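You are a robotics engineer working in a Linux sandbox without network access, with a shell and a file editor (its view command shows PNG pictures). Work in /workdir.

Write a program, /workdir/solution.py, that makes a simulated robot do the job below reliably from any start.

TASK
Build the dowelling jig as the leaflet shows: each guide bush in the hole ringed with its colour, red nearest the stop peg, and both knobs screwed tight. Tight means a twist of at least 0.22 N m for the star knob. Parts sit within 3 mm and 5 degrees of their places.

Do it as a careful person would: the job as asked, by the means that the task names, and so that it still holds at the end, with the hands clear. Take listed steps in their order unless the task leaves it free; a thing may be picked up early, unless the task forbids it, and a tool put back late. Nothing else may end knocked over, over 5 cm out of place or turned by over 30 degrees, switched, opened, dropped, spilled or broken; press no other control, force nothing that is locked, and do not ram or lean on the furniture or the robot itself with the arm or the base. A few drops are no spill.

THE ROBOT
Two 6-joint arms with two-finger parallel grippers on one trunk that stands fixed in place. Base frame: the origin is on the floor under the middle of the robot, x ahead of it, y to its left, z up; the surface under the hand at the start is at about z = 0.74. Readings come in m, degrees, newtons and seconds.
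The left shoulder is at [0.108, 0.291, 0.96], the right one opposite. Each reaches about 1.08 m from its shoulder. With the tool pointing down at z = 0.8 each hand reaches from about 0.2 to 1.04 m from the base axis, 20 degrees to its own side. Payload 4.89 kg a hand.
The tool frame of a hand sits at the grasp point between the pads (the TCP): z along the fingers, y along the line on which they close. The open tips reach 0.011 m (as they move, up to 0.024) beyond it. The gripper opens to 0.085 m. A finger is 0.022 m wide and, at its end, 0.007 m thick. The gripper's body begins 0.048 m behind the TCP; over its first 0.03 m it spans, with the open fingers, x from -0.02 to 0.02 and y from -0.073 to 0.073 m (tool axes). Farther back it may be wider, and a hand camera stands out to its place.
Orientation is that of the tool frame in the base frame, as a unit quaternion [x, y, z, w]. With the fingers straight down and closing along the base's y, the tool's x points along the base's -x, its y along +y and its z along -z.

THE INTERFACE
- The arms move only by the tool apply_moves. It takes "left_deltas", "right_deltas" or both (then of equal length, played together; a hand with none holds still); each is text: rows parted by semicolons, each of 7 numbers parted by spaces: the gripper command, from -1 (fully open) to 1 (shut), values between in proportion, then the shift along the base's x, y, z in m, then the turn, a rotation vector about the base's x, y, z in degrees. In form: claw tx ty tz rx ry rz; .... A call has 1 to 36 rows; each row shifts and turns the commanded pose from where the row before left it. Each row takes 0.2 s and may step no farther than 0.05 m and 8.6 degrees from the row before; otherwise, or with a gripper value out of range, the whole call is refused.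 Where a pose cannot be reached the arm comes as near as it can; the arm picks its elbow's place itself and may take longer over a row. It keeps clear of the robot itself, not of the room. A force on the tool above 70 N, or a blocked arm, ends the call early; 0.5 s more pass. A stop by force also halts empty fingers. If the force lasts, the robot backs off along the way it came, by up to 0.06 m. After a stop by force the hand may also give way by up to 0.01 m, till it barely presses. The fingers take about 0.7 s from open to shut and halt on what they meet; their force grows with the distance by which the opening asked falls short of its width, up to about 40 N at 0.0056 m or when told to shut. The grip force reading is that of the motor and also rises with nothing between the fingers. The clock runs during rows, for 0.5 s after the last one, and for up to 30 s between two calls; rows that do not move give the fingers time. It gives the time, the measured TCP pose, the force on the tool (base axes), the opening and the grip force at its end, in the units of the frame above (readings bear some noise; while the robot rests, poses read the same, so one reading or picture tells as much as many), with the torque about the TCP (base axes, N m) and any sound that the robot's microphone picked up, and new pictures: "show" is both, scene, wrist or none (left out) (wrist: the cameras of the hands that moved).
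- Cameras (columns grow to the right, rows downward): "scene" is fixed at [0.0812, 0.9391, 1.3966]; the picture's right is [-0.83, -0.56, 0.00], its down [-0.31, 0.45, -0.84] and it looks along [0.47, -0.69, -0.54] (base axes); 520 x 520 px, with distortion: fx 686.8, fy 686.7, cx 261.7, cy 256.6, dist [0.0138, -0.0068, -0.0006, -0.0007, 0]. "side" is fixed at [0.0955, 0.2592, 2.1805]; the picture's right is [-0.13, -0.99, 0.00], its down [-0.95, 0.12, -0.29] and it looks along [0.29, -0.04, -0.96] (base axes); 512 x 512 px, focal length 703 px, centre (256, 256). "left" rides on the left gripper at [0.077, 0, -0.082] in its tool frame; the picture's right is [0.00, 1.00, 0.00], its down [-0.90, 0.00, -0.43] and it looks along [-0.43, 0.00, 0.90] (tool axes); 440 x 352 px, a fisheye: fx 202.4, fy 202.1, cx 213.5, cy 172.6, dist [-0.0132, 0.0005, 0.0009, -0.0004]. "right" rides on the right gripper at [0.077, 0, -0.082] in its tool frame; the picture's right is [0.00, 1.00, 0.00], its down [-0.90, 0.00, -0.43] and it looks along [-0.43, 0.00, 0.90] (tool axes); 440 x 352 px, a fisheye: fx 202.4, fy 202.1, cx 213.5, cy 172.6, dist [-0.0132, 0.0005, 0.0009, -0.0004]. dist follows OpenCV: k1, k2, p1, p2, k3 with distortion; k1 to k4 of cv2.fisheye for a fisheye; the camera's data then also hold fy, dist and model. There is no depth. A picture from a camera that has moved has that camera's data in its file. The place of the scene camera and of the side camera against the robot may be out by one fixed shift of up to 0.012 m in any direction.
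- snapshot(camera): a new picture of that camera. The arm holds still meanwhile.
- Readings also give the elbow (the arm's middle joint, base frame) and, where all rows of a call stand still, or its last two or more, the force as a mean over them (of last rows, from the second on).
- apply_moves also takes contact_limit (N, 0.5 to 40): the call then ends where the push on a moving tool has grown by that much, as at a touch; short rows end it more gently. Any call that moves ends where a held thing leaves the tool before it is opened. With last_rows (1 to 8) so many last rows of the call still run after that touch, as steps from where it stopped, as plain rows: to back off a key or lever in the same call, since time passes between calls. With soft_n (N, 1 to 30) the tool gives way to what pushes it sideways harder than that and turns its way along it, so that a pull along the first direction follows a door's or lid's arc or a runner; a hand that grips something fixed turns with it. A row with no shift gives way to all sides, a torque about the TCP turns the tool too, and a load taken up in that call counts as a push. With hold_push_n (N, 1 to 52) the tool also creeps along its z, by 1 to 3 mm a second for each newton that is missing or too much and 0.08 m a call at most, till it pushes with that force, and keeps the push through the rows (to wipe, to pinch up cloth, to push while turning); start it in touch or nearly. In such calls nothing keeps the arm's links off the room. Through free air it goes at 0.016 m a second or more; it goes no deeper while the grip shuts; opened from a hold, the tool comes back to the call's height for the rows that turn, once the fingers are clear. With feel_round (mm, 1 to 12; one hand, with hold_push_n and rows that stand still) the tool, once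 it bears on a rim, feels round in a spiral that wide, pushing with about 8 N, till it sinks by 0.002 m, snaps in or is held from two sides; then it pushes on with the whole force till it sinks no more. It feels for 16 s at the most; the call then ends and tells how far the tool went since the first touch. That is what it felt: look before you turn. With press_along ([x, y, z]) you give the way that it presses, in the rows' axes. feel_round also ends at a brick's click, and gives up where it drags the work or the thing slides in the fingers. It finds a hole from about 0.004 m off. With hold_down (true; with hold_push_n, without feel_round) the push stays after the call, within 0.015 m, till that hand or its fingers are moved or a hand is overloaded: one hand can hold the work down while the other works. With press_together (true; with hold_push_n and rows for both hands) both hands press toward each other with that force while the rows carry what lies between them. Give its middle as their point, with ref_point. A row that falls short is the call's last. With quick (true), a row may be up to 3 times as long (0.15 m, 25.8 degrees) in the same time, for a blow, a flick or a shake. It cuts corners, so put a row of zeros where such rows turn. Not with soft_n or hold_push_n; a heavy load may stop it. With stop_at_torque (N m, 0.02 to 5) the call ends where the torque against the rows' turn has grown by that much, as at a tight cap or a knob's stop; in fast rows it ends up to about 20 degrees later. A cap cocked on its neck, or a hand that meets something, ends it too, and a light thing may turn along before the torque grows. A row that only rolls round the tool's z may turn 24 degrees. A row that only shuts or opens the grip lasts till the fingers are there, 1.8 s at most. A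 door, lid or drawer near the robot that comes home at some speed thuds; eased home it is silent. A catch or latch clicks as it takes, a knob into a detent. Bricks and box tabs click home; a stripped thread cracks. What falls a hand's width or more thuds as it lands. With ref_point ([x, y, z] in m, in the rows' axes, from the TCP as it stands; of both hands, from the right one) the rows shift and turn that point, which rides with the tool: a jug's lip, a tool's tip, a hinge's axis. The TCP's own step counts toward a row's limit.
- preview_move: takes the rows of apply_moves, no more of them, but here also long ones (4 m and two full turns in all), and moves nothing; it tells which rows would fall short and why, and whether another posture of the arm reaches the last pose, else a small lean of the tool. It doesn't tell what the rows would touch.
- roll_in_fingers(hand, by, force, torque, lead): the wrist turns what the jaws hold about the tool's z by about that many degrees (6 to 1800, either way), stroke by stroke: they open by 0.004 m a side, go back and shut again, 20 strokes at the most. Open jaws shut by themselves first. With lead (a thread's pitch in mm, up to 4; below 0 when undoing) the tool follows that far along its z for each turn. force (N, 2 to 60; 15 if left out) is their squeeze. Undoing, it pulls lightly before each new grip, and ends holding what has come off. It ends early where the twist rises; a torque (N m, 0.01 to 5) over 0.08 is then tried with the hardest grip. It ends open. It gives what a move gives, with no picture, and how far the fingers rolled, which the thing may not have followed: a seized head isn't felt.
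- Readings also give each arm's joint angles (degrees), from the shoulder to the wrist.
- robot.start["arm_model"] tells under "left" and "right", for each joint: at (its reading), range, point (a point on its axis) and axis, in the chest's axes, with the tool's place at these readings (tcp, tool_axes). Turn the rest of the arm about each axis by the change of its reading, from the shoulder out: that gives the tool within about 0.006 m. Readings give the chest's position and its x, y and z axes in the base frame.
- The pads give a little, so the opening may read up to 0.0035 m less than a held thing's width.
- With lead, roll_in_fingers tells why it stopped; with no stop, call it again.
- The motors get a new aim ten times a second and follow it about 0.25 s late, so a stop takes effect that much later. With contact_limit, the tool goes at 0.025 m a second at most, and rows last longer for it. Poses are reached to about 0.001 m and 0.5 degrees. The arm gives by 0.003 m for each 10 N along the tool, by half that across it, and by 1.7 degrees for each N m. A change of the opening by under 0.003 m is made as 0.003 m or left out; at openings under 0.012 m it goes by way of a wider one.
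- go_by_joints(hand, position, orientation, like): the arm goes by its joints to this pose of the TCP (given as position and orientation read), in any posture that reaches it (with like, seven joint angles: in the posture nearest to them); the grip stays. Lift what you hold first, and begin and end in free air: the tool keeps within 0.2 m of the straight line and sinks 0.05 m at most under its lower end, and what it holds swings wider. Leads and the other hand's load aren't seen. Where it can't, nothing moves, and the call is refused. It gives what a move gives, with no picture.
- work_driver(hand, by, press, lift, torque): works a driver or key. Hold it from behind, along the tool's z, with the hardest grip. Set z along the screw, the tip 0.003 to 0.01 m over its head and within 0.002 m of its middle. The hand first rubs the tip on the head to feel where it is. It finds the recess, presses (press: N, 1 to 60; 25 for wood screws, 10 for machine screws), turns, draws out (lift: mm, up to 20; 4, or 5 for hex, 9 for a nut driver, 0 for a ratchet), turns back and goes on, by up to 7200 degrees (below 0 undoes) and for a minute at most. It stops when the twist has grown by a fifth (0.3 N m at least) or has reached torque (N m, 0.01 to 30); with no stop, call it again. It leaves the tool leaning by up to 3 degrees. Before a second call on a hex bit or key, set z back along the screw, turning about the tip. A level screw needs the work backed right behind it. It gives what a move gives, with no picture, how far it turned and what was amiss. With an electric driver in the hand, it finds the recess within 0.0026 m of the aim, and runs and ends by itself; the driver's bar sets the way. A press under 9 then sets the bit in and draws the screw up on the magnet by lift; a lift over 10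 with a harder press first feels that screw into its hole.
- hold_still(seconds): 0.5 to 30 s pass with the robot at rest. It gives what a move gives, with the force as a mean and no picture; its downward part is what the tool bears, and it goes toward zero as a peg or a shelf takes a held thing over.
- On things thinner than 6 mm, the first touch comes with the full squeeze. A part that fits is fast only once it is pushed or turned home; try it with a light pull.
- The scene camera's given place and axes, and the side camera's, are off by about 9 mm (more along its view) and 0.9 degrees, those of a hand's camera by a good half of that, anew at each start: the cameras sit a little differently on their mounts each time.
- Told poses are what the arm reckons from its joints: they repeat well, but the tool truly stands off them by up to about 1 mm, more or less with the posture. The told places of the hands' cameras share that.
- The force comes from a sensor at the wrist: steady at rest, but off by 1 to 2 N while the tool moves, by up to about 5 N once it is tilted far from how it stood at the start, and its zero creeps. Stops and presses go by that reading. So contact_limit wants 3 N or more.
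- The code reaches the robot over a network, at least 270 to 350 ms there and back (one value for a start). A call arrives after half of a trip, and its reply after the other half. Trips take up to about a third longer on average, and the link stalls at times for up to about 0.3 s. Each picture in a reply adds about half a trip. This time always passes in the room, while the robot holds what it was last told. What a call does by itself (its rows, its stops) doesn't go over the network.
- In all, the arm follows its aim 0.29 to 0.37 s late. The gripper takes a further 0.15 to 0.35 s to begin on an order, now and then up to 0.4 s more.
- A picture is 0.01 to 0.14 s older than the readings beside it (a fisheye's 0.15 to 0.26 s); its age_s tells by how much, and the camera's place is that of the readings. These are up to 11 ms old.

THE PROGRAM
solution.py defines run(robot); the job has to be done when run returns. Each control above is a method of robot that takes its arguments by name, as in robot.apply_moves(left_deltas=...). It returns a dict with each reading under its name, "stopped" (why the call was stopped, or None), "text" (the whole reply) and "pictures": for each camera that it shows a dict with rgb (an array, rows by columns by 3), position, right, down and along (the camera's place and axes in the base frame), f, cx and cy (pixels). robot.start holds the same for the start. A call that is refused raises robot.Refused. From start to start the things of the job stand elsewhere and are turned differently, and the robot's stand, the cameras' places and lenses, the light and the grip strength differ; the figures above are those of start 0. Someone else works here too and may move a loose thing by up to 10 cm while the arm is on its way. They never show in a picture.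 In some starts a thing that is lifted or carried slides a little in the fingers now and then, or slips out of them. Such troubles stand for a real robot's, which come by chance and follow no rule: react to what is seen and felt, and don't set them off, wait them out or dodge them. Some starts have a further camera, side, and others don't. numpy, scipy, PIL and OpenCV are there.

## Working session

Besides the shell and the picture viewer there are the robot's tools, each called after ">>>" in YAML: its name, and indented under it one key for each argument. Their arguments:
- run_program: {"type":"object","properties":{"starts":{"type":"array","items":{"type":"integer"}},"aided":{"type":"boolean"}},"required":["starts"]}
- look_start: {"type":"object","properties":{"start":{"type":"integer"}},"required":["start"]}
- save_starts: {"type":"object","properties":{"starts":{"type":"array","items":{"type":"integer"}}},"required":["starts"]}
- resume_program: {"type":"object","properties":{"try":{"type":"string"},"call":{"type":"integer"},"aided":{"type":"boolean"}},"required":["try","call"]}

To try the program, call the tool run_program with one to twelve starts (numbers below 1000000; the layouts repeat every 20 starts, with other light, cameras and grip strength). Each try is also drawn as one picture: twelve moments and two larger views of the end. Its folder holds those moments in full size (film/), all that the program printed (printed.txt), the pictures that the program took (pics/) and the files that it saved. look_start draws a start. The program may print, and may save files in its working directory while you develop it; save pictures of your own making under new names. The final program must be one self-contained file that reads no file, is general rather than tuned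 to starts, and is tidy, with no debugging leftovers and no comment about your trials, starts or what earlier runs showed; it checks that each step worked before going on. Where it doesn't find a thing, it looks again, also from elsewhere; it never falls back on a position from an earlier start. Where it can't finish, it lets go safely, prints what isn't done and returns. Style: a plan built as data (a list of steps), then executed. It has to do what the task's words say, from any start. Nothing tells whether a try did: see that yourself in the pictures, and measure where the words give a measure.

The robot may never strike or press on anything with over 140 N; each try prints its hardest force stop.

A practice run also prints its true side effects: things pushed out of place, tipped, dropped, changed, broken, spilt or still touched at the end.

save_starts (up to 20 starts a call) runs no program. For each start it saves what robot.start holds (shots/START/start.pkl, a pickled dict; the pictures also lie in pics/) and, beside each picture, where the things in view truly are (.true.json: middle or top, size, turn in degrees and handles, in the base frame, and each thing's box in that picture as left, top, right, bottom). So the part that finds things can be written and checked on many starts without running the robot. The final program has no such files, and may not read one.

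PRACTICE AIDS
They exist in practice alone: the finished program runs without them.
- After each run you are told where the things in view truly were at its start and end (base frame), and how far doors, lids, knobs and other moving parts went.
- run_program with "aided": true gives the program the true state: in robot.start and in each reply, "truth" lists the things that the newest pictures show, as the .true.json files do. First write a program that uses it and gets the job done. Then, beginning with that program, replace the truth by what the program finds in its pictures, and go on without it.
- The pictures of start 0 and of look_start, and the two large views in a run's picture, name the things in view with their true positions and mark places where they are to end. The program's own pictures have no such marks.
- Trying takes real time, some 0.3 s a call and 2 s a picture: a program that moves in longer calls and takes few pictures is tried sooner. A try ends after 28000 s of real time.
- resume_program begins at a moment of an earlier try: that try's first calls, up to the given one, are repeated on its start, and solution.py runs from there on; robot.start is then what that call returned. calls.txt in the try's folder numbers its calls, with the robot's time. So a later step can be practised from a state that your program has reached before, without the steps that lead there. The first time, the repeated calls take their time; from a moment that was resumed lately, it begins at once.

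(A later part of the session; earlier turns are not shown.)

```bash
cd /workdir; ls; wc -l src/*.py; cat src/80_plan.py; cat src/70_steps.py
```

```text
build.sh
buildc.sh
buildd.sh
buildx.sh
buildy.sh
chaos.py
chaos10.py
chaos11.py
chaos12.py
chaos13.py
chaos2.py
chaos3.py
chaos4.py
chaos5.py
chaos6.py
chaos7.py
chaos8.py
chaos9.py
dbg.py
dev.py
ds.py
ed.py
ex1.py
ex2.py
ex3.py
ex4.py
ex5.py
ex6.py
fake.py
final.sh
final_copy.py
lib_both.py
lib_cal.py
lib_cam.py
lib_motion.py
lint.py
loads.py
mont.py
pics
runs
shots
show.sh
solution.py
src
src_028
start0
stat.sh
t1.py
t10.py
t11.py
t12.py
t13.py
t14.py
t15.py
t16.py
t17.py
t18.py
t19.py
t2.py
t20.py
t21.py
t22.py
t23.py
t24.py
t25.py
t26.py
t27.py
t28.py
t29.py
t3.py
t30.py
t31.py
t32.py
t33.py
t34.py
t35.py
t36.py
t37.py
t38.py
t39.py
t4.py
t4.sh
t40.py
t41.py
t42.py
t43.py
t44.py
t45.py
t46.py
t47.py
t48.py
t49.py
t5.py
t6.py
t7.py
t8.py
t9.py
tools_truth.py
v
verify.py
wrap.py
  256 src/10_geometry.py
  238 src/20_views.py
  124 src/30_fitting.py
  225 src/40_finding.py
  191 src/50_arms.py
  252 src/60_bench.py
  437 src/70_steps.py
  117 src/80_plan.py
 1840 total


# ---------------------------------------------------------------- the plan

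ATTEMPTS = 12


@dataclass(eq=False)
class Step:
    """A part, its seat on the base, and how it is put there.

    entry: how far over its seat the part first meets its hole or stud.
    short: how far over its seat it is let go, where the fingers cannot follow it down.
    """
    name: str
    kind: Kind
    action: callable
    seat: np.ndarray
    entry: float
    short: float = 0.0


def in_hole(kind, x, y, z):
    return Step(kind.name, kind, press_home, shift(x * MM, y * MM, z * MM - kind.stem), kind.stem)


def on_stud(name, kind, action, x, z, short=0):
    return Step(name, kind, action, shift(x * MM, STUD_Y * MM, z * MM), (STUD_TOP - z) * MM, short * MM)


BAR_Z = BASE_TOP + SPACER_HEIGHT
BAR_TOP = BAR_Z + BAR_HEIGHT
STUDS = {'first': -STUD_X, 'second': STUD_X}

PLAN = [
    in_hole(PEG, PEG_X, PEG_Y, BASE_TOP),
    in_hole(FENCE, 0, FENCE_Y, BASE_TOP),
    *(on_stud(f'{which} spacer', SPACER, slip_on, x, BASE_TOP, short=4) for which, x in STUDS.items()),
    on_stud('guide bar', BAR, press_home, 0, BAR_Z),
    *(in_hole(kind, RINGS[kind.paint][0], STUD_Y, BAR_TOP) for kind in (RED, YELLOW, BLUE)),
    *(on_stud(f'{which} washer', WASHER, slip_on, x, BAR_TOP, short=7) for which, x in STUDS.items()),
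    *(on_stud(f'{which} knob', KNOB, screw_tight, x, BAR_TOP + WASHER_HEIGHT) for which, x in STUDS.items()),
]


def put_in(bench, step):
    """Takes a step's part, or goes on with it if it is in a hand, and puts it in its place. Tells which arm did."""
    rig = bench.rig
    if not rig.holder:
        take_hold(bench, step)
        arm, seat = rig.holder, bench.base.pose @ step.seat
        x, y, z = carry(invert(seat), arm.held.pose[:3, 3])
        if np.hypot(x, y) < SEAT_TOLERANCE and z < step.entry - 4 * MM and not step.kind.long:
            step.action(step, arm, seat)
            return arm
        lift(arm, 0.02, most_pull=8)
    if makeshift(rig.holder.load):
        raise Misheld(f'the {step.name} has to be moved to open ground first')
    tilt = lean_of(DOWN @ rig.holder.load.pose)
    if tilt > TIPPED:
        hand_over(bench, rig.holder)
    if step.kind is BAR and TIPPED < tilt < 135:
        raise Misheld(f'the {step.name} lay on its edge, and has to be laid flat to tell its faces apart')
    arm = rig.holder
    strains = {each: strain(each, over_seat(bench, step)) for each in rig.arms}
    if max(strains[arm], best_seat(bench, step, arm, invert(arm.load.pose))[0]) > min(strains.values()) + BARRED / 2:
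        doubt_hold(bench, step, 'is held so that the hand cannot get to its place')
    step.action(step, arm, line_up(bench, step, arm))
    return arm


def carry_out(bench, step):
    """Does a step and checks it.

    A lost part is looked for. If a part fails to go in, the jig is looked for; the second time, the part is set down
    and gripped anew.
    """
    lost, placed_by, misfits, stuck = None, None, 0, False
    for _ in range(ATTEMPTS):
        try:
            if stuck:
                bench.park_both()
            if misfits >= 2:
                lost, misfits = put_away(bench, bench.rig.holder), 0
            elif misfits:
                bench.find_jig()
            if lost:
                bench.find_again(lost)
                lost = None
            placed_by = placed_by or put_in(bench, step)
            return check_seated(bench, step, placed_by)
        except Trouble as trouble:
            print(f'Trouble: {trouble}.')
            stuck = isinstance(trouble, Stuck)
            misfits += {Misfit: 1, Misheld: 2}.get(type(trouble), 0)
            if isinstance(trouble, Lost):
                lost, placed_by, misfits = trouble.thing, None, 0
    raise Trouble(f'the {step.name} could not be fitted')


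def run(robot):
    bench, to_do = Bench(Rig(robot)), list(PLAN)
    try:
        bench.survey([step.kind for step in PLAN])
        while to_do:
            print(to_do[0].name.upper(), len(robot.log), bench.rig.reading['t'])  # DEV
            carry_out(bench, to_do[0])
            to_do.pop(0)
    except (Trouble, robot.Refused) as trouble:
        print(f'Stopped, as {trouble}.')
    try:
        while bench.rig.holder:
            put_away(bench, bench.rig.holder)
        bench.park_both()
    except (Trouble, robot.Refused) as trouble:
        print(f'The hands could not be cleared, as {trouble}.')
    print('Not done: ' + ', '.join(step.name for step in to_do) if to_do else 'The jig is built.')


# ---------------------------------------------------------------- picking up

MEETING = (0.48, 0.0, 0.93)
TIPPED, SLANT, BARRED, DRAG = 60, 20, 100, 20
SWINGS = (0, -14, 14, -22, 22, -30, 30)


@dataclass(eq=False)
class Hold:
    """The tool's pose in a part's frame, what the fingers span there, and a cost for being second best."""
    pose: np.ndarray
    width: float
    cost: float = 0.0


def hold_at(spot, width, depth=0.0, cost=0.0):
    """The hold that comes down a spot's z axis until the finger tips are so deep."""
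    return Hold(spot @ shift(z=tip_reach(width) - depth) @ DOWN, width, cost)


def top_holds(kind, tips):
    """The holds from which a part can be put in place, with the finger tips at this height of it."""
    if kind.long:
        return [hold_at(turn(Z, end) @ shift(-offset * MM, 0, tips), kind.width, cost=0.02 * rank)
                for rank, offset in enumerate((25, 35, 12, -10)) for end in (0, 180)]
    spans = {yaw: max(kind.width, np.ptp(kind.solids[0].corners @ turn(Z, yaw)[:2, 1]))
             for yaw in range(0, 360, kind.period // 2 or 15)}
    return [hold_at(turn(Z, yaw) @ shift(z=tips), span, cost=(span - kind.width) / (3 * MM))
            for yaw, span in spans.items()]


def tipped_holds(part):
    """The holds on a part that lies on its side or top which leave room for the other hand."""
    kind, lying = part.kind, lean_of(part.pose) < 135
    facing = turn(X, -90 if lying else 180)
    if kind.long:
        width = kind.deck - kind.solids[0].bottom if lying else kind.width
        return [hold_at(shift(x * MM, 0, kind.middle[2]) @ facing @ turn(Z, yaw), width, depth * MM,
                        cost=0.4 * (abs(x) > 45) + 0.3 * (depth < 9))
                for x in (-97, -45, 45, 97) for yaw in (0, 180) for depth in ((9, 1) if lying else (1,))]
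    spot = shift(z=kind.stem - (13 if lying else 2) * MM) @ facing
    depth = ((part.pose @ spot)[2, 3] - part.foot[2] - 3.5 * MM) * lying
    return [hold_at(spot @ turn(Z, yaw), 2 * kind.solids[-1].corners.max(), depth)
            for yaw in range(-90, 270, 180 if lying else 30)]


def end_holds(part):
    """The holds across the ends of a short part that lies on its side."""
    length = part.kind.deck
    spot = flat_pose(*carry(part.pose, length / 2 * Z)[:2], part.foot[2] + 3 * MM, yaw_of(part.pose))
    return [hold_at(invert(part.pose) @ spot @ shift(x=x * MM) @ turn(Z, yaw), length + 2 * MM, cost=0.02 * abs(x))
            for x in (-5, 0, 5) for yaw in (0, 180)]


def slanted(hold, angle):
    """The hold leant about the line on which the fingers close, which reaches nearer to the robot's body."""
    pivot = np.array([-np.sign(angle) * 6 * MM, 0, tip_reach(hold.width)])
    return Hold(hold.pose @ shift(z=-1.5 * MM) @ turn_about(pivot, Y, angle), hold.width, hold.cost + 0.5)


def by_ends(load):
    return not load.kind.long and abs(load.pose[1, 2]) > 0.7


def slant_of(load):
    """The angle by which the hold on a load is slanted."""
    ahead, _, down = load.pose[:3, 0 if load.kind.long or by_ends(load) else 2]
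    return -wrap(np.arctan2(ahead, down) / DEG, 90)


def makeshift(load):
    """Whether the hold on a load only serves to move it to open ground."""
    return by_ends(load) or abs(slant_of(load)) > SLANT / 2


def crowding(tool, opening, things):
    """A cost that grows steeply as the hand comes near to things, or would meet the table."""
    gaps = np.array([gap_to(tool, opening, thing.cloud()) - 0.012 * (thing.kind is LEAFLET) for thing in things])
    lowest = tool[2, 3] + (hand_boxes(opening) * tool[2, :3]).min(1).sum(1).min()
    return np.exp(-gaps / (4 * MM)).sum() + max(TABLE - lowest, 0) / MM


def strain(arm, point):
    """A cost for stretching out to a point and for reaching over to the other arm's side."""
    across, beyond = -arm.sign * point[1], arm.overreach(point)
    return 0.5 * max(across, 0) + 0.3 * ramp(beyond, -0.06, -0.015) + BARRED * (across > 0.28 or beyond > -0.015)


def awkwardness(arm, tool):
    roll = abs(arm.heading(tool)[1])
    return 0.05 * (roll / 180) ** 2 + BARRED * (roll > 163) + strain(arm, tool[:3, 3])


def over_seat(bench, step):
    """About where the tool stands before it lowers a step's part."""
    return carry(bench.base.pose @ step.seat, (step.entry + step.kind.grip_z + 0.03) * Z)


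def cheapest(options):
    return min(options, key=lambda option: option[0])


def best_seat(bench, step, arm, hold):
    """Of the part's right poses on the jig, the one that suits this arm and hold best, after its cost."""
    options = []
    for yaw in range(0, 360, step.kind.period if step.kind.long else 15):
        seat = bench.base.pose @ step.seat @ turn(Z, yaw)
        tool = shift(z=step.short) @ seat @ hold
        options.append((crowding(tool, step.kind.width + SPARE, bench.things()) + awkwardness(arm, tool), seat))
    return cheapest(options)


def best_meeting(giver, kind, hold):
    """How to hand over a part so held: the cost, the part's pose in the air, and the other hand's hold on it.

    Hands that face each other meet higher up and aslant, which keeps both wrists bent.
    """
    angle = lean_of(hold @ DOWN)
    place = shift(*MEETING) @ flat_pose(0, 0, 0.12 * (angle > 135), 25 * giver.sign * (angle > 135))
    taking, facing = (place @ turn(X, sign * giver.sign * angle / 2) @ DOWN for sign in (1, -1))
    options = []
    for top in top_holds(kind, kind.grip_z if kind.long else max(kind.grip_z, kind.stem + MM)):
        giving = taking @ invert(top.pose) @ hold
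        askew = 1 - giving[:3, 2] @ facing[:3, 2]
        apart = abs(top.pose[0, 3] - hold[0, 3]) if kind.long else 0.07
        roll = abs(giver.heading(giving)[1])
        cost = 200 * askew + (roll / 180) ** 2 + 20 * abs(apart - 0.07) + BARRED * (roll > 135 or apart < 0.06)
        options.append((cost + top.cost, taking @ invert(top.pose), top))
    return cheapest(options)


def sequel_cost(bench, step, arm, hold):
    """A cost for what follows a grip: setting the part down to grip it anew, handing it over, and putting it in."""
    if makeshift(Thing(step.kind, invert(hold))):
        return 8
    if lean_of(hold @ DOWN) > TIPPED:
        return best_meeting(arm, step.kind, hold)[0] + min(strain(arm.other, over_seat(bench, step)), 2)
    seating = best_seat(bench, step, arm, hold)[0] if step.kind.long else 0
    return min(seating, 4) + min(strain(arm, over_seat(bench, step)), 2)


def choose_hold(bench, step, part):
    """The arm, hold and opening, within reach, that keep farthest from everything else, now and later."""
    kind = part.kind
    holds = tipped_holds(part) if lean_of(part.pose) > TIPPED else top_holds(kind, kind.grip_z)
    around, options = bench.around(part), []
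    hemmed_in = all(crowding(part.pose @ hold.pose, hold.width + SPARE / 2, around) > 0.9 for hold in holds)
    if hemmed_in and TIPPED < lean_of(part.pose) < 135 and not kind.long:
        holds = end_holds(part)
    for hold in holds + [slanted(hold, angle) for hold in holds for angle in (-SLANT, SLANT)]:
        tool = part.pose @ hold.pose
        now, opening = cheapest([(crowding(tool, hold.width + spare, around) + cost, hold.width + spare)
                                 for spare, cost in ((SPARE, 0), (SPARE / 2, 0.15))])
        now += sum(distance(tool, failed) < 5 * MM and np.linalg.norm(turn_between(tool, failed)) < 40
                   for failed in bench.failed_grips)
        for arm in bench.rig.arms:
            if arm.overreach(tool[:3, 3]) < -8 * MM:
                cost = hold.cost + now + awkwardness(arm, tool) + 10 * bench.cramped(arm, tool, 0)
                options.append((cost + sequel_cost(bench, step, arm, hold.pose), arm, hold, opening))
    for _, arm, hold, opening in sorted(options, key=lambda option: option[0]):
        print(f'  hold cost {_:.2f}', arm.side, round(arm.heading(part.pose @ hold.pose)[1]), hold.pose[:3, 3] / MM, round(opening / MM))  # DEV
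        bench.park(arm.other)
        if arm.reaches(bench.route(arm, shift(x=-0.005, z=-0.005) @ part.pose @ hold.pose)):
            return arm, hold, opening
    raise Lost(part, 'is out of reach')


def nearest_twin(thing, pose):
    """Of the poses in which a thing looks the same, the one nearest to a pose."""
    skew = yaw_of(invert(pose) @ thing.pose)
    return thing.pose @ turn(Z, (wrap(skew, thing.kind.period) if thing.kind.period else 0) - skew)


def drag_clear(bench, arm, part):
    """Sets the shut fingers on a part that is too hemmed in to be gripped, and draws it toward open ground."""
    around = bench.around(part)
    others = np.concatenate([thing.cloud()[:, :2] for thing in around])

    def room(point):
        return min(np.linalg.norm(others - point, axis=1).min(), cv2.pointPolygonTest(bench.rig.table, point, True))

    way = max(circle(2 * DRAG), key=lambda way: sum(room(part.middle[:2] + share * way) for share in (0.5, 1, 2)))
    spot, bearing = part.middle[:2] + 3 * MM * unit(way), np.arctan2(way[1], way[0]) / DEG
    tools = [hand_pose(*spot, part.top + tip_reach(0), bearing + yaw) for yaw in (0, 180)]
    tool = min(tools, key=lambda tool: crowding(tool, 0, around) + awkwardness(arm, tool))
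    arm.go(at_height(arm.pose, part.top + 0.08))
    arm.set_opening(0)
    arm.go(*bench.route(arm, shift(z=0.01) @ tool))
    if arm.go(shift(z=-4 * MM) @ tool, stride=0.002, contact_limit=3):
        arm.go(shift(*way) @ arm.pose, stride=0.002, hold_push_n=4)
    note('dragged', way / MM, (arm.pose[:3, 3] - tool[:3, 3]) / MM, arm.read('force'))  # DEV
    arm.go(shift(z=0.02) @ arm.pose, stride=0.005)


def take_hold(bench, step):
    """Comes down on a part for a step, looking twice on the way, and grips it."""
    seat = carry(bench.base.pose, step.seat[:3, 3])
    parts = [thing for thing in bench.loose if thing.kind.name == step.kind.name]
    part = min(parts, key=lambda thing: np.linalg.norm(thing.middle - seat))
    arm, hold, arm.asked_opening = choose_hold(bench, step, part)
    clear = part.top + 5 * MM - carry(part.pose @ hold.pose, tip_reach(hold.width) * Z)[2]
    for look, back in ((partial(bench.look_from, arm), clear + 0.05), (arm.look, clear)):
        seen = follow(part, [look(part.pose @ hold.pose @ shift(z=-back))], bench.things(but=part))
        print(f'  seen {seen.match:.2f}', (seen.middle - part.middle)[:2] / MM, round(lean_of(seen.pose)))  # DEV
        if seen.match < part.kind.least_match * (0.6 if np.linalg.norm(seen.middle - part.middle) < 2 * MM else 1):
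            bench.failed_grips.append(part.pose @ hold.pose)
            raise Lost(part, 'is not where it was')
        part.pose = nearest_twin(seen, part.pose)
    tool = part.pose @ hold.pose
    arm.go(tool, stride=0.004, contact_limit=5)
    note('at', (invert(tool) @ arm.pose)[:3, 3] / MM, arm.rig.reading['stopped'])  # DEV
    miss = carry(invert(arm.pose), tool[:3, 3])
    load = Thing(part.kind, shift(miss[0], 0, miss[2]) @ invert(hold.pose))
    if np.linalg.norm(miss) > max(3 * MM, 0.45 * (clear - 5 * MM)) or not arm.grip(load, hold.width):
        bench.failed_grips.append(tool)
        lodged = any(thing.contains(part.foot + (3 * MM - part.kind.perch) * Z, 0) for thing in bench.things(but=part))
        if crowding(tool, arm.opening, bench.around(part)) > 0.7 and not lodged:
            drag_clear(bench, arm, part)
        raise Lost(part, 'could not be gripped')
    bench.loose.remove(part)


def lift(arm, height, most_pull):
    part = arm.held
    if arm.go(shift(z=height) @ arm.pose, stride=0.005, rest=0, contact_limit=most_pull):
        arm.release()
        raise Lost(part, 'does not come free')


def sight_load(arm, view):
    """Measures how the part lies in the fingers, and tells how well it showed.

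    A short one slides only along them. A knob may also swing between them, and cannot be screwed on then.
    """
    kind, axes, guesses = arm.load.kind, view.tool[:3, :3], []
    view.held = []
    way, slides = axes[:, 0 if kind.long else 2], np.arange(-7, 7.1, 0.5) * MM
    may_swing = kind is KNOB and lean_of(DOWN @ arm.load.pose) < TIPPED
    for swing in SWINGS if may_swing else [0]:
        pose = turn_about(arm.held.middle, axes[:, 1], swing) @ arm.held.pose
        matches = edge_match(kind, pose, [view], [], np.outer(slides, way), width=2.0, facing=[way])
        matches *= ramp(np.abs(slides), 40 * MM, 0)
        guesses.append((0.12 * bool(swing) - matches.max(), shift(*way * slides[matches.argmax()]) @ pose))
    guess = cheapest(guesses)[1]
    if kind.long:
        seen = refine(kind, guess, [view], [], (2, 0.4, 1.5, 0.3, 3, 1), axes, reaches=(5, 3, 2, 1.5))
    else:
        seen = refine(kind, guess, [view], [], (0.5, 0.4, 2.5, 0.3, 0.5, 3), axes, reaches=(2, 1.5, 1.5))
    load = Thing(kind, invert(view.tool) @ seen.pose)
    print(f'  load {seen.match:.2f}', (load.middle - arm.load.middle) / MM, turn_between(arm.load.pose, load.pose), arm.opening)  # DEV
    if seen.match > kind.least_match:
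        arm.load = load
    if may_swing and makeshift(arm.load):
        raise Misheld(f'the {kind.name} has swung in the fingers')
    view.held = [arm.held]
    return seen.match


def hand_over(bench, giver):
    """Passes a tipped part to the other hand, which takes it from its top."""
    taker, kind = giver.other, giver.load.kind
    _, in_air, top = best_meeting(giver, kind, invert(giver.load.pose))
    sight_load(giver, bench.look_from(giver, in_air @ invert(giver.load.pose)))
    taking = giver.held.pose @ top.pose
    taker.asked_opening = top.width + SPARE
    taker.go(*bench.route(taker, taking @ shift(z=-0.1)), taking @ shift(z=-0.04))
    taker.go(taking, stride=0.004, contact_limit=5)
    note('meet', (invert(taking) @ taker.pose)[:3, 3] / MM, turn_between(taking, taker.pose), bench.rig.reading['stopped'], giver.read('joint angles'), taker.read('joint angles'))  # DEV
    taken = distance(taker.pose, taking) < 3 * MM and taker.grip(Thing(kind, invert(top.pose)), top.width)
    if taken:
        giver.release()
        giver.go(giver.pose @ shift(z=-0.035), stride=0.02)
    taker.go(taker.pose @ shift(z=-0.08), stride=0.02)
    if not taken or taker.opening > top.width + 0.6 * MM:
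        raise Misheld(f'the {kind.name} was not handed over squarely')


# ---------------------------------------------------------------- putting in place

KNOB_TORQUE, THREAD_PITCH = 0.35, 1.25
MOST_SLIDE, SEAT_TOLERANCE, LEAST_LOAD_MATCH = 9 * MM, 3 * MM, 0.33


def doubt_hold(bench, step, why):
    """Has the part gripped anew, unless that has been done twice already to no avail."""
    bench.doubted.append(step)
    if bench.doubted.count(step) <= 2:
        raise Misheld(f'the {step.name} {why}')


def line_up(bench, step, arm):
    """Sights the part and the jig, brings the part just over its place, and tells its pose there."""
    on_base = invert(bench.base.pose) @ best_seat(bench, step, arm, invert(arm.load.pose))[1]
    hover = bench.base.pose @ shift(y=-on_base[1, 3]) @ on_base @ invert(arm.load.pose)
    views = [bench.look_from(arm, at_height(hover, TRAVEL_Z))]
    first_match = sight_load(arm, views[0])
    if not bench.sight_jig(views, ends=not step.kind.long):
        bench.find_jig()
        views = []
    views.append(bench.look_from(arm, shift(z=step.entry + 0.015) @ bench.base.pose @ on_base @ invert(arm.load.pose)))
    last_match = sight_load(arm, views[-1])
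    faint = last_match < min(LEAST_LOAD_MATCH, 0.7 * first_match) or max(first_match, last_match) < LEAST_LOAD_MATCH
    if faint:
        doubt_hold(bench, step, 'has shifted in the fingers')
    if not bench.sight_jig(views):
        raise Misfit('the jig is not where it was')
    seat = bench.base.pose @ on_base
    arm.go(shift(z=step.entry + 4 * MM) @ seat @ invert(arm.load.pose), stride=0.01, rest=2)
    return seat


def height_over(arm, seat):
    return arm.held.pose[2, 3] - seat[2, 3]


def note(*words):  # DEV
    print('  ' + ' '.join(str(word)[:70] for word in words))  # DEV


def report(arm, seat, what):  # DEV
    off = invert(seat) @ arm.pose @ arm.load.pose  # DEV
    print(f'  {what}', off[:3, 3] / MM, turn_between(np.eye(4), off), arm.read('force'), arm.read('wrist_torque')[2], arm.opening, [l[:14] + l[44:80] for l in arm.rig.reading['text'].split('\n') if not l.startswith(('left', 'right', 't:', 'chest', 'truth'))])  # DEV


def lower(step, arm, seat):
    """Lowers the part toward its seat for as long as it gets on, and tells how high over it it is then."""
    goal, before = step.short or -1.5 * MM, np.inf
    while goal + MM < height_over(arm, seat) < before - MM:
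        before = height_over(arm, seat)
        arm.go(shift(z=goal - before) @ arm.pose, stride=0.003, contact_limit=6)
        report(arm, seat, 'lowered')  # DEV
    return height_over(arm, seat)


def give_up(step, arm, how):
    """Draws the part back, gently enough to leave the jig where it is."""
    lift(arm, step.entry + 5 * MM, most_pull=5)
    raise Misfit(f'the {step.name} {how}')


def enter(step, arm, seat):
    """Lowers the part into its hole or over its stud, feeling for the way if it, or one end of it, meets the rim."""
    if lower(step, arm, seat) > (SEAT_TOLERANCE if step.kind.long else step.entry - 4 * MM):
        arm.go(rest=3, hold_push_n=10, feel_round=4)
        report(arm, seat, 'felt')  # DEV
        found = 'held from two sides' in arm.rig.reading['text']
        if lower(step, arm, seat) > step.entry - (0 if found else 4 * MM):
            give_up(step, arm, 'does not go in')


def press_home(step, arm, seat):
    enter(step, arm, seat)
    for force in (12, 28):
        arm.go(rest=10, hold_push_n=force)
        report(arm, seat, 'pushed')  # DEV
        if height_over(arm, seat) < 1.5 * MM:
            break
    if height_over(arm, seat) > MOST_SLIDE:
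        give_up(step, arm, 'does not go home')
    arm.release()


def slip_on(step, arm, seat):
    enter(step, arm, seat)
    arm.release()


def tighten(arm):
    """Rolls a knob in the fingers until it is tight."""
    for _ in range(4):
        text = arm.rig.call('roll_in_fingers', hand=arm.side, by=1800, force=15, torque=KNOB_TORQUE,
                            lead=THREAD_PITCH)['text']
        note('rolled', arm.pose[:3, 3] / MM, [l for l in text.split('\n') if not l.startswith(('left', 'right', 't:', 'chest', 'truth'))][-1:], text.split('rolled')[1][:7])  # DEV
        arm.asked_opening = arm.opening
        if 'torque asked for' in text or 'nothing' in text:
            break
    return 'torque asked for' in text


def screw_tight(step, arm, seat):
    if height_over(arm, seat) > step.entry - 4 * MM:
        enter(step, arm, seat)
    arm.load = None
    if not tighten(arm):
        raise Lost(Thing(step.kind, seat), 'does not come tight')


def check_seated(bench, step, arm):
    """Looks from two sides whether the part sits in its place, and from two more before it judges that it does not."""
    part = Thing(step.kind, bench.base.pose @ step.seat)
    for z, yaws in ((0.92, (-50, 50)), (0.9, (-100, 0, 100))):
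        views = bench.look_closely(part.middle, z, yaws, arm)
        if not bench.sight_jig(views, [part], ends=not step.kind.long):
            bench.find_jig()
        part.pose = bench.base.pose @ step.seat
        seen = follow(part, views, bench.things(), rise=3, tip=0.5)
        ends = [part.kind.middle + x * part.kind.long * X for x in (-0.1, 0.1)]
        offsets = carry(seen.pose, ends) - carry(part.pose, ends)
        off = np.linalg.norm(np.maximum(offsets, offsets * (1, 1, 0.5)), axis=1).max()
        print(f'  placed {seen.match:.2f}', (invert(part.pose) @ seen.pose)[:3, 3] / MM, f'{off / MM:.1f}')  # DEV
        if seen.match > 0.22 and off < SEAT_TOLERANCE:
            spin = yaw_of(invert(part.pose) @ seen.pose) if part.kind is KNOB else 0
            return bench.fitted.append(Thing(part.kind, part.pose @ turn(Z, spin)))
    raise Lost(part, 'does not sit in its place')


def free_place(bench, arm):
    """The tool's pose that stands the hand's load on a free piece of the table which both arms reach."""
    others, options = KDTree(np.concatenate([thing.cloud()[:, :2] for thing in bench.things()])), []
    for yaw in range(-90, 91, 45) if arm.load.kind.long else [90]:
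        level = turn(Z, yaw) @ DOWN @ turn(Y, slant_of(arm.load))
        cloud = carry(level, arm.load.cloud()[::3])
        height = TABLE + max(-cloud[:, 2].min(), tip_reach(arm.opening) + MM)
        for spot in ground_grid((0.39, 0.76, -0.45, 0.46), 0.03, height).reshape(-1, 3):
            tool, footprint = shift(*spot) @ level, (spot + cloud)[:, :2]
            inset = min(cv2.pointPolygonTest(bench.rig.table, point, True) for point in footprint[::3].tolist())
            room = min(others.query(footprint)[0].min(), inset - 0.025)
            cost = BARRED * ramp(room, 0.03, 0) ** 3 + awkwardness(arm, tool) + min(strain(arm.other, spot), 2)
            options.append((cost + distance(tool, arm.pose), tool))
    options.sort(key=lambda option: option[0])
    print('  free', [round(o[0], 2) for o in options[:100:20]])  # DEV
    return cheapest((cost + crowding(tool, arm.opening + SPARE, bench.things())
                     + BARRED * bench.cramped(arm, tool, 0.02), tool) for cost, tool in options[:100])[1]


def put_away(bench, arm):
    """Sets the hand's load down, and gives it as it was let go."""
    tool = free_place(bench, arm)
    bench.park(arm.other)
    arm.go(*bench.route(arm, shift(z=0.02) @ tool))
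    arm.go(tool, stride=0.003, contact_limit=5)
    arm.go(rest=8, hold_push_n=5)
    part = arm.held
    arm.release()
    return part
```

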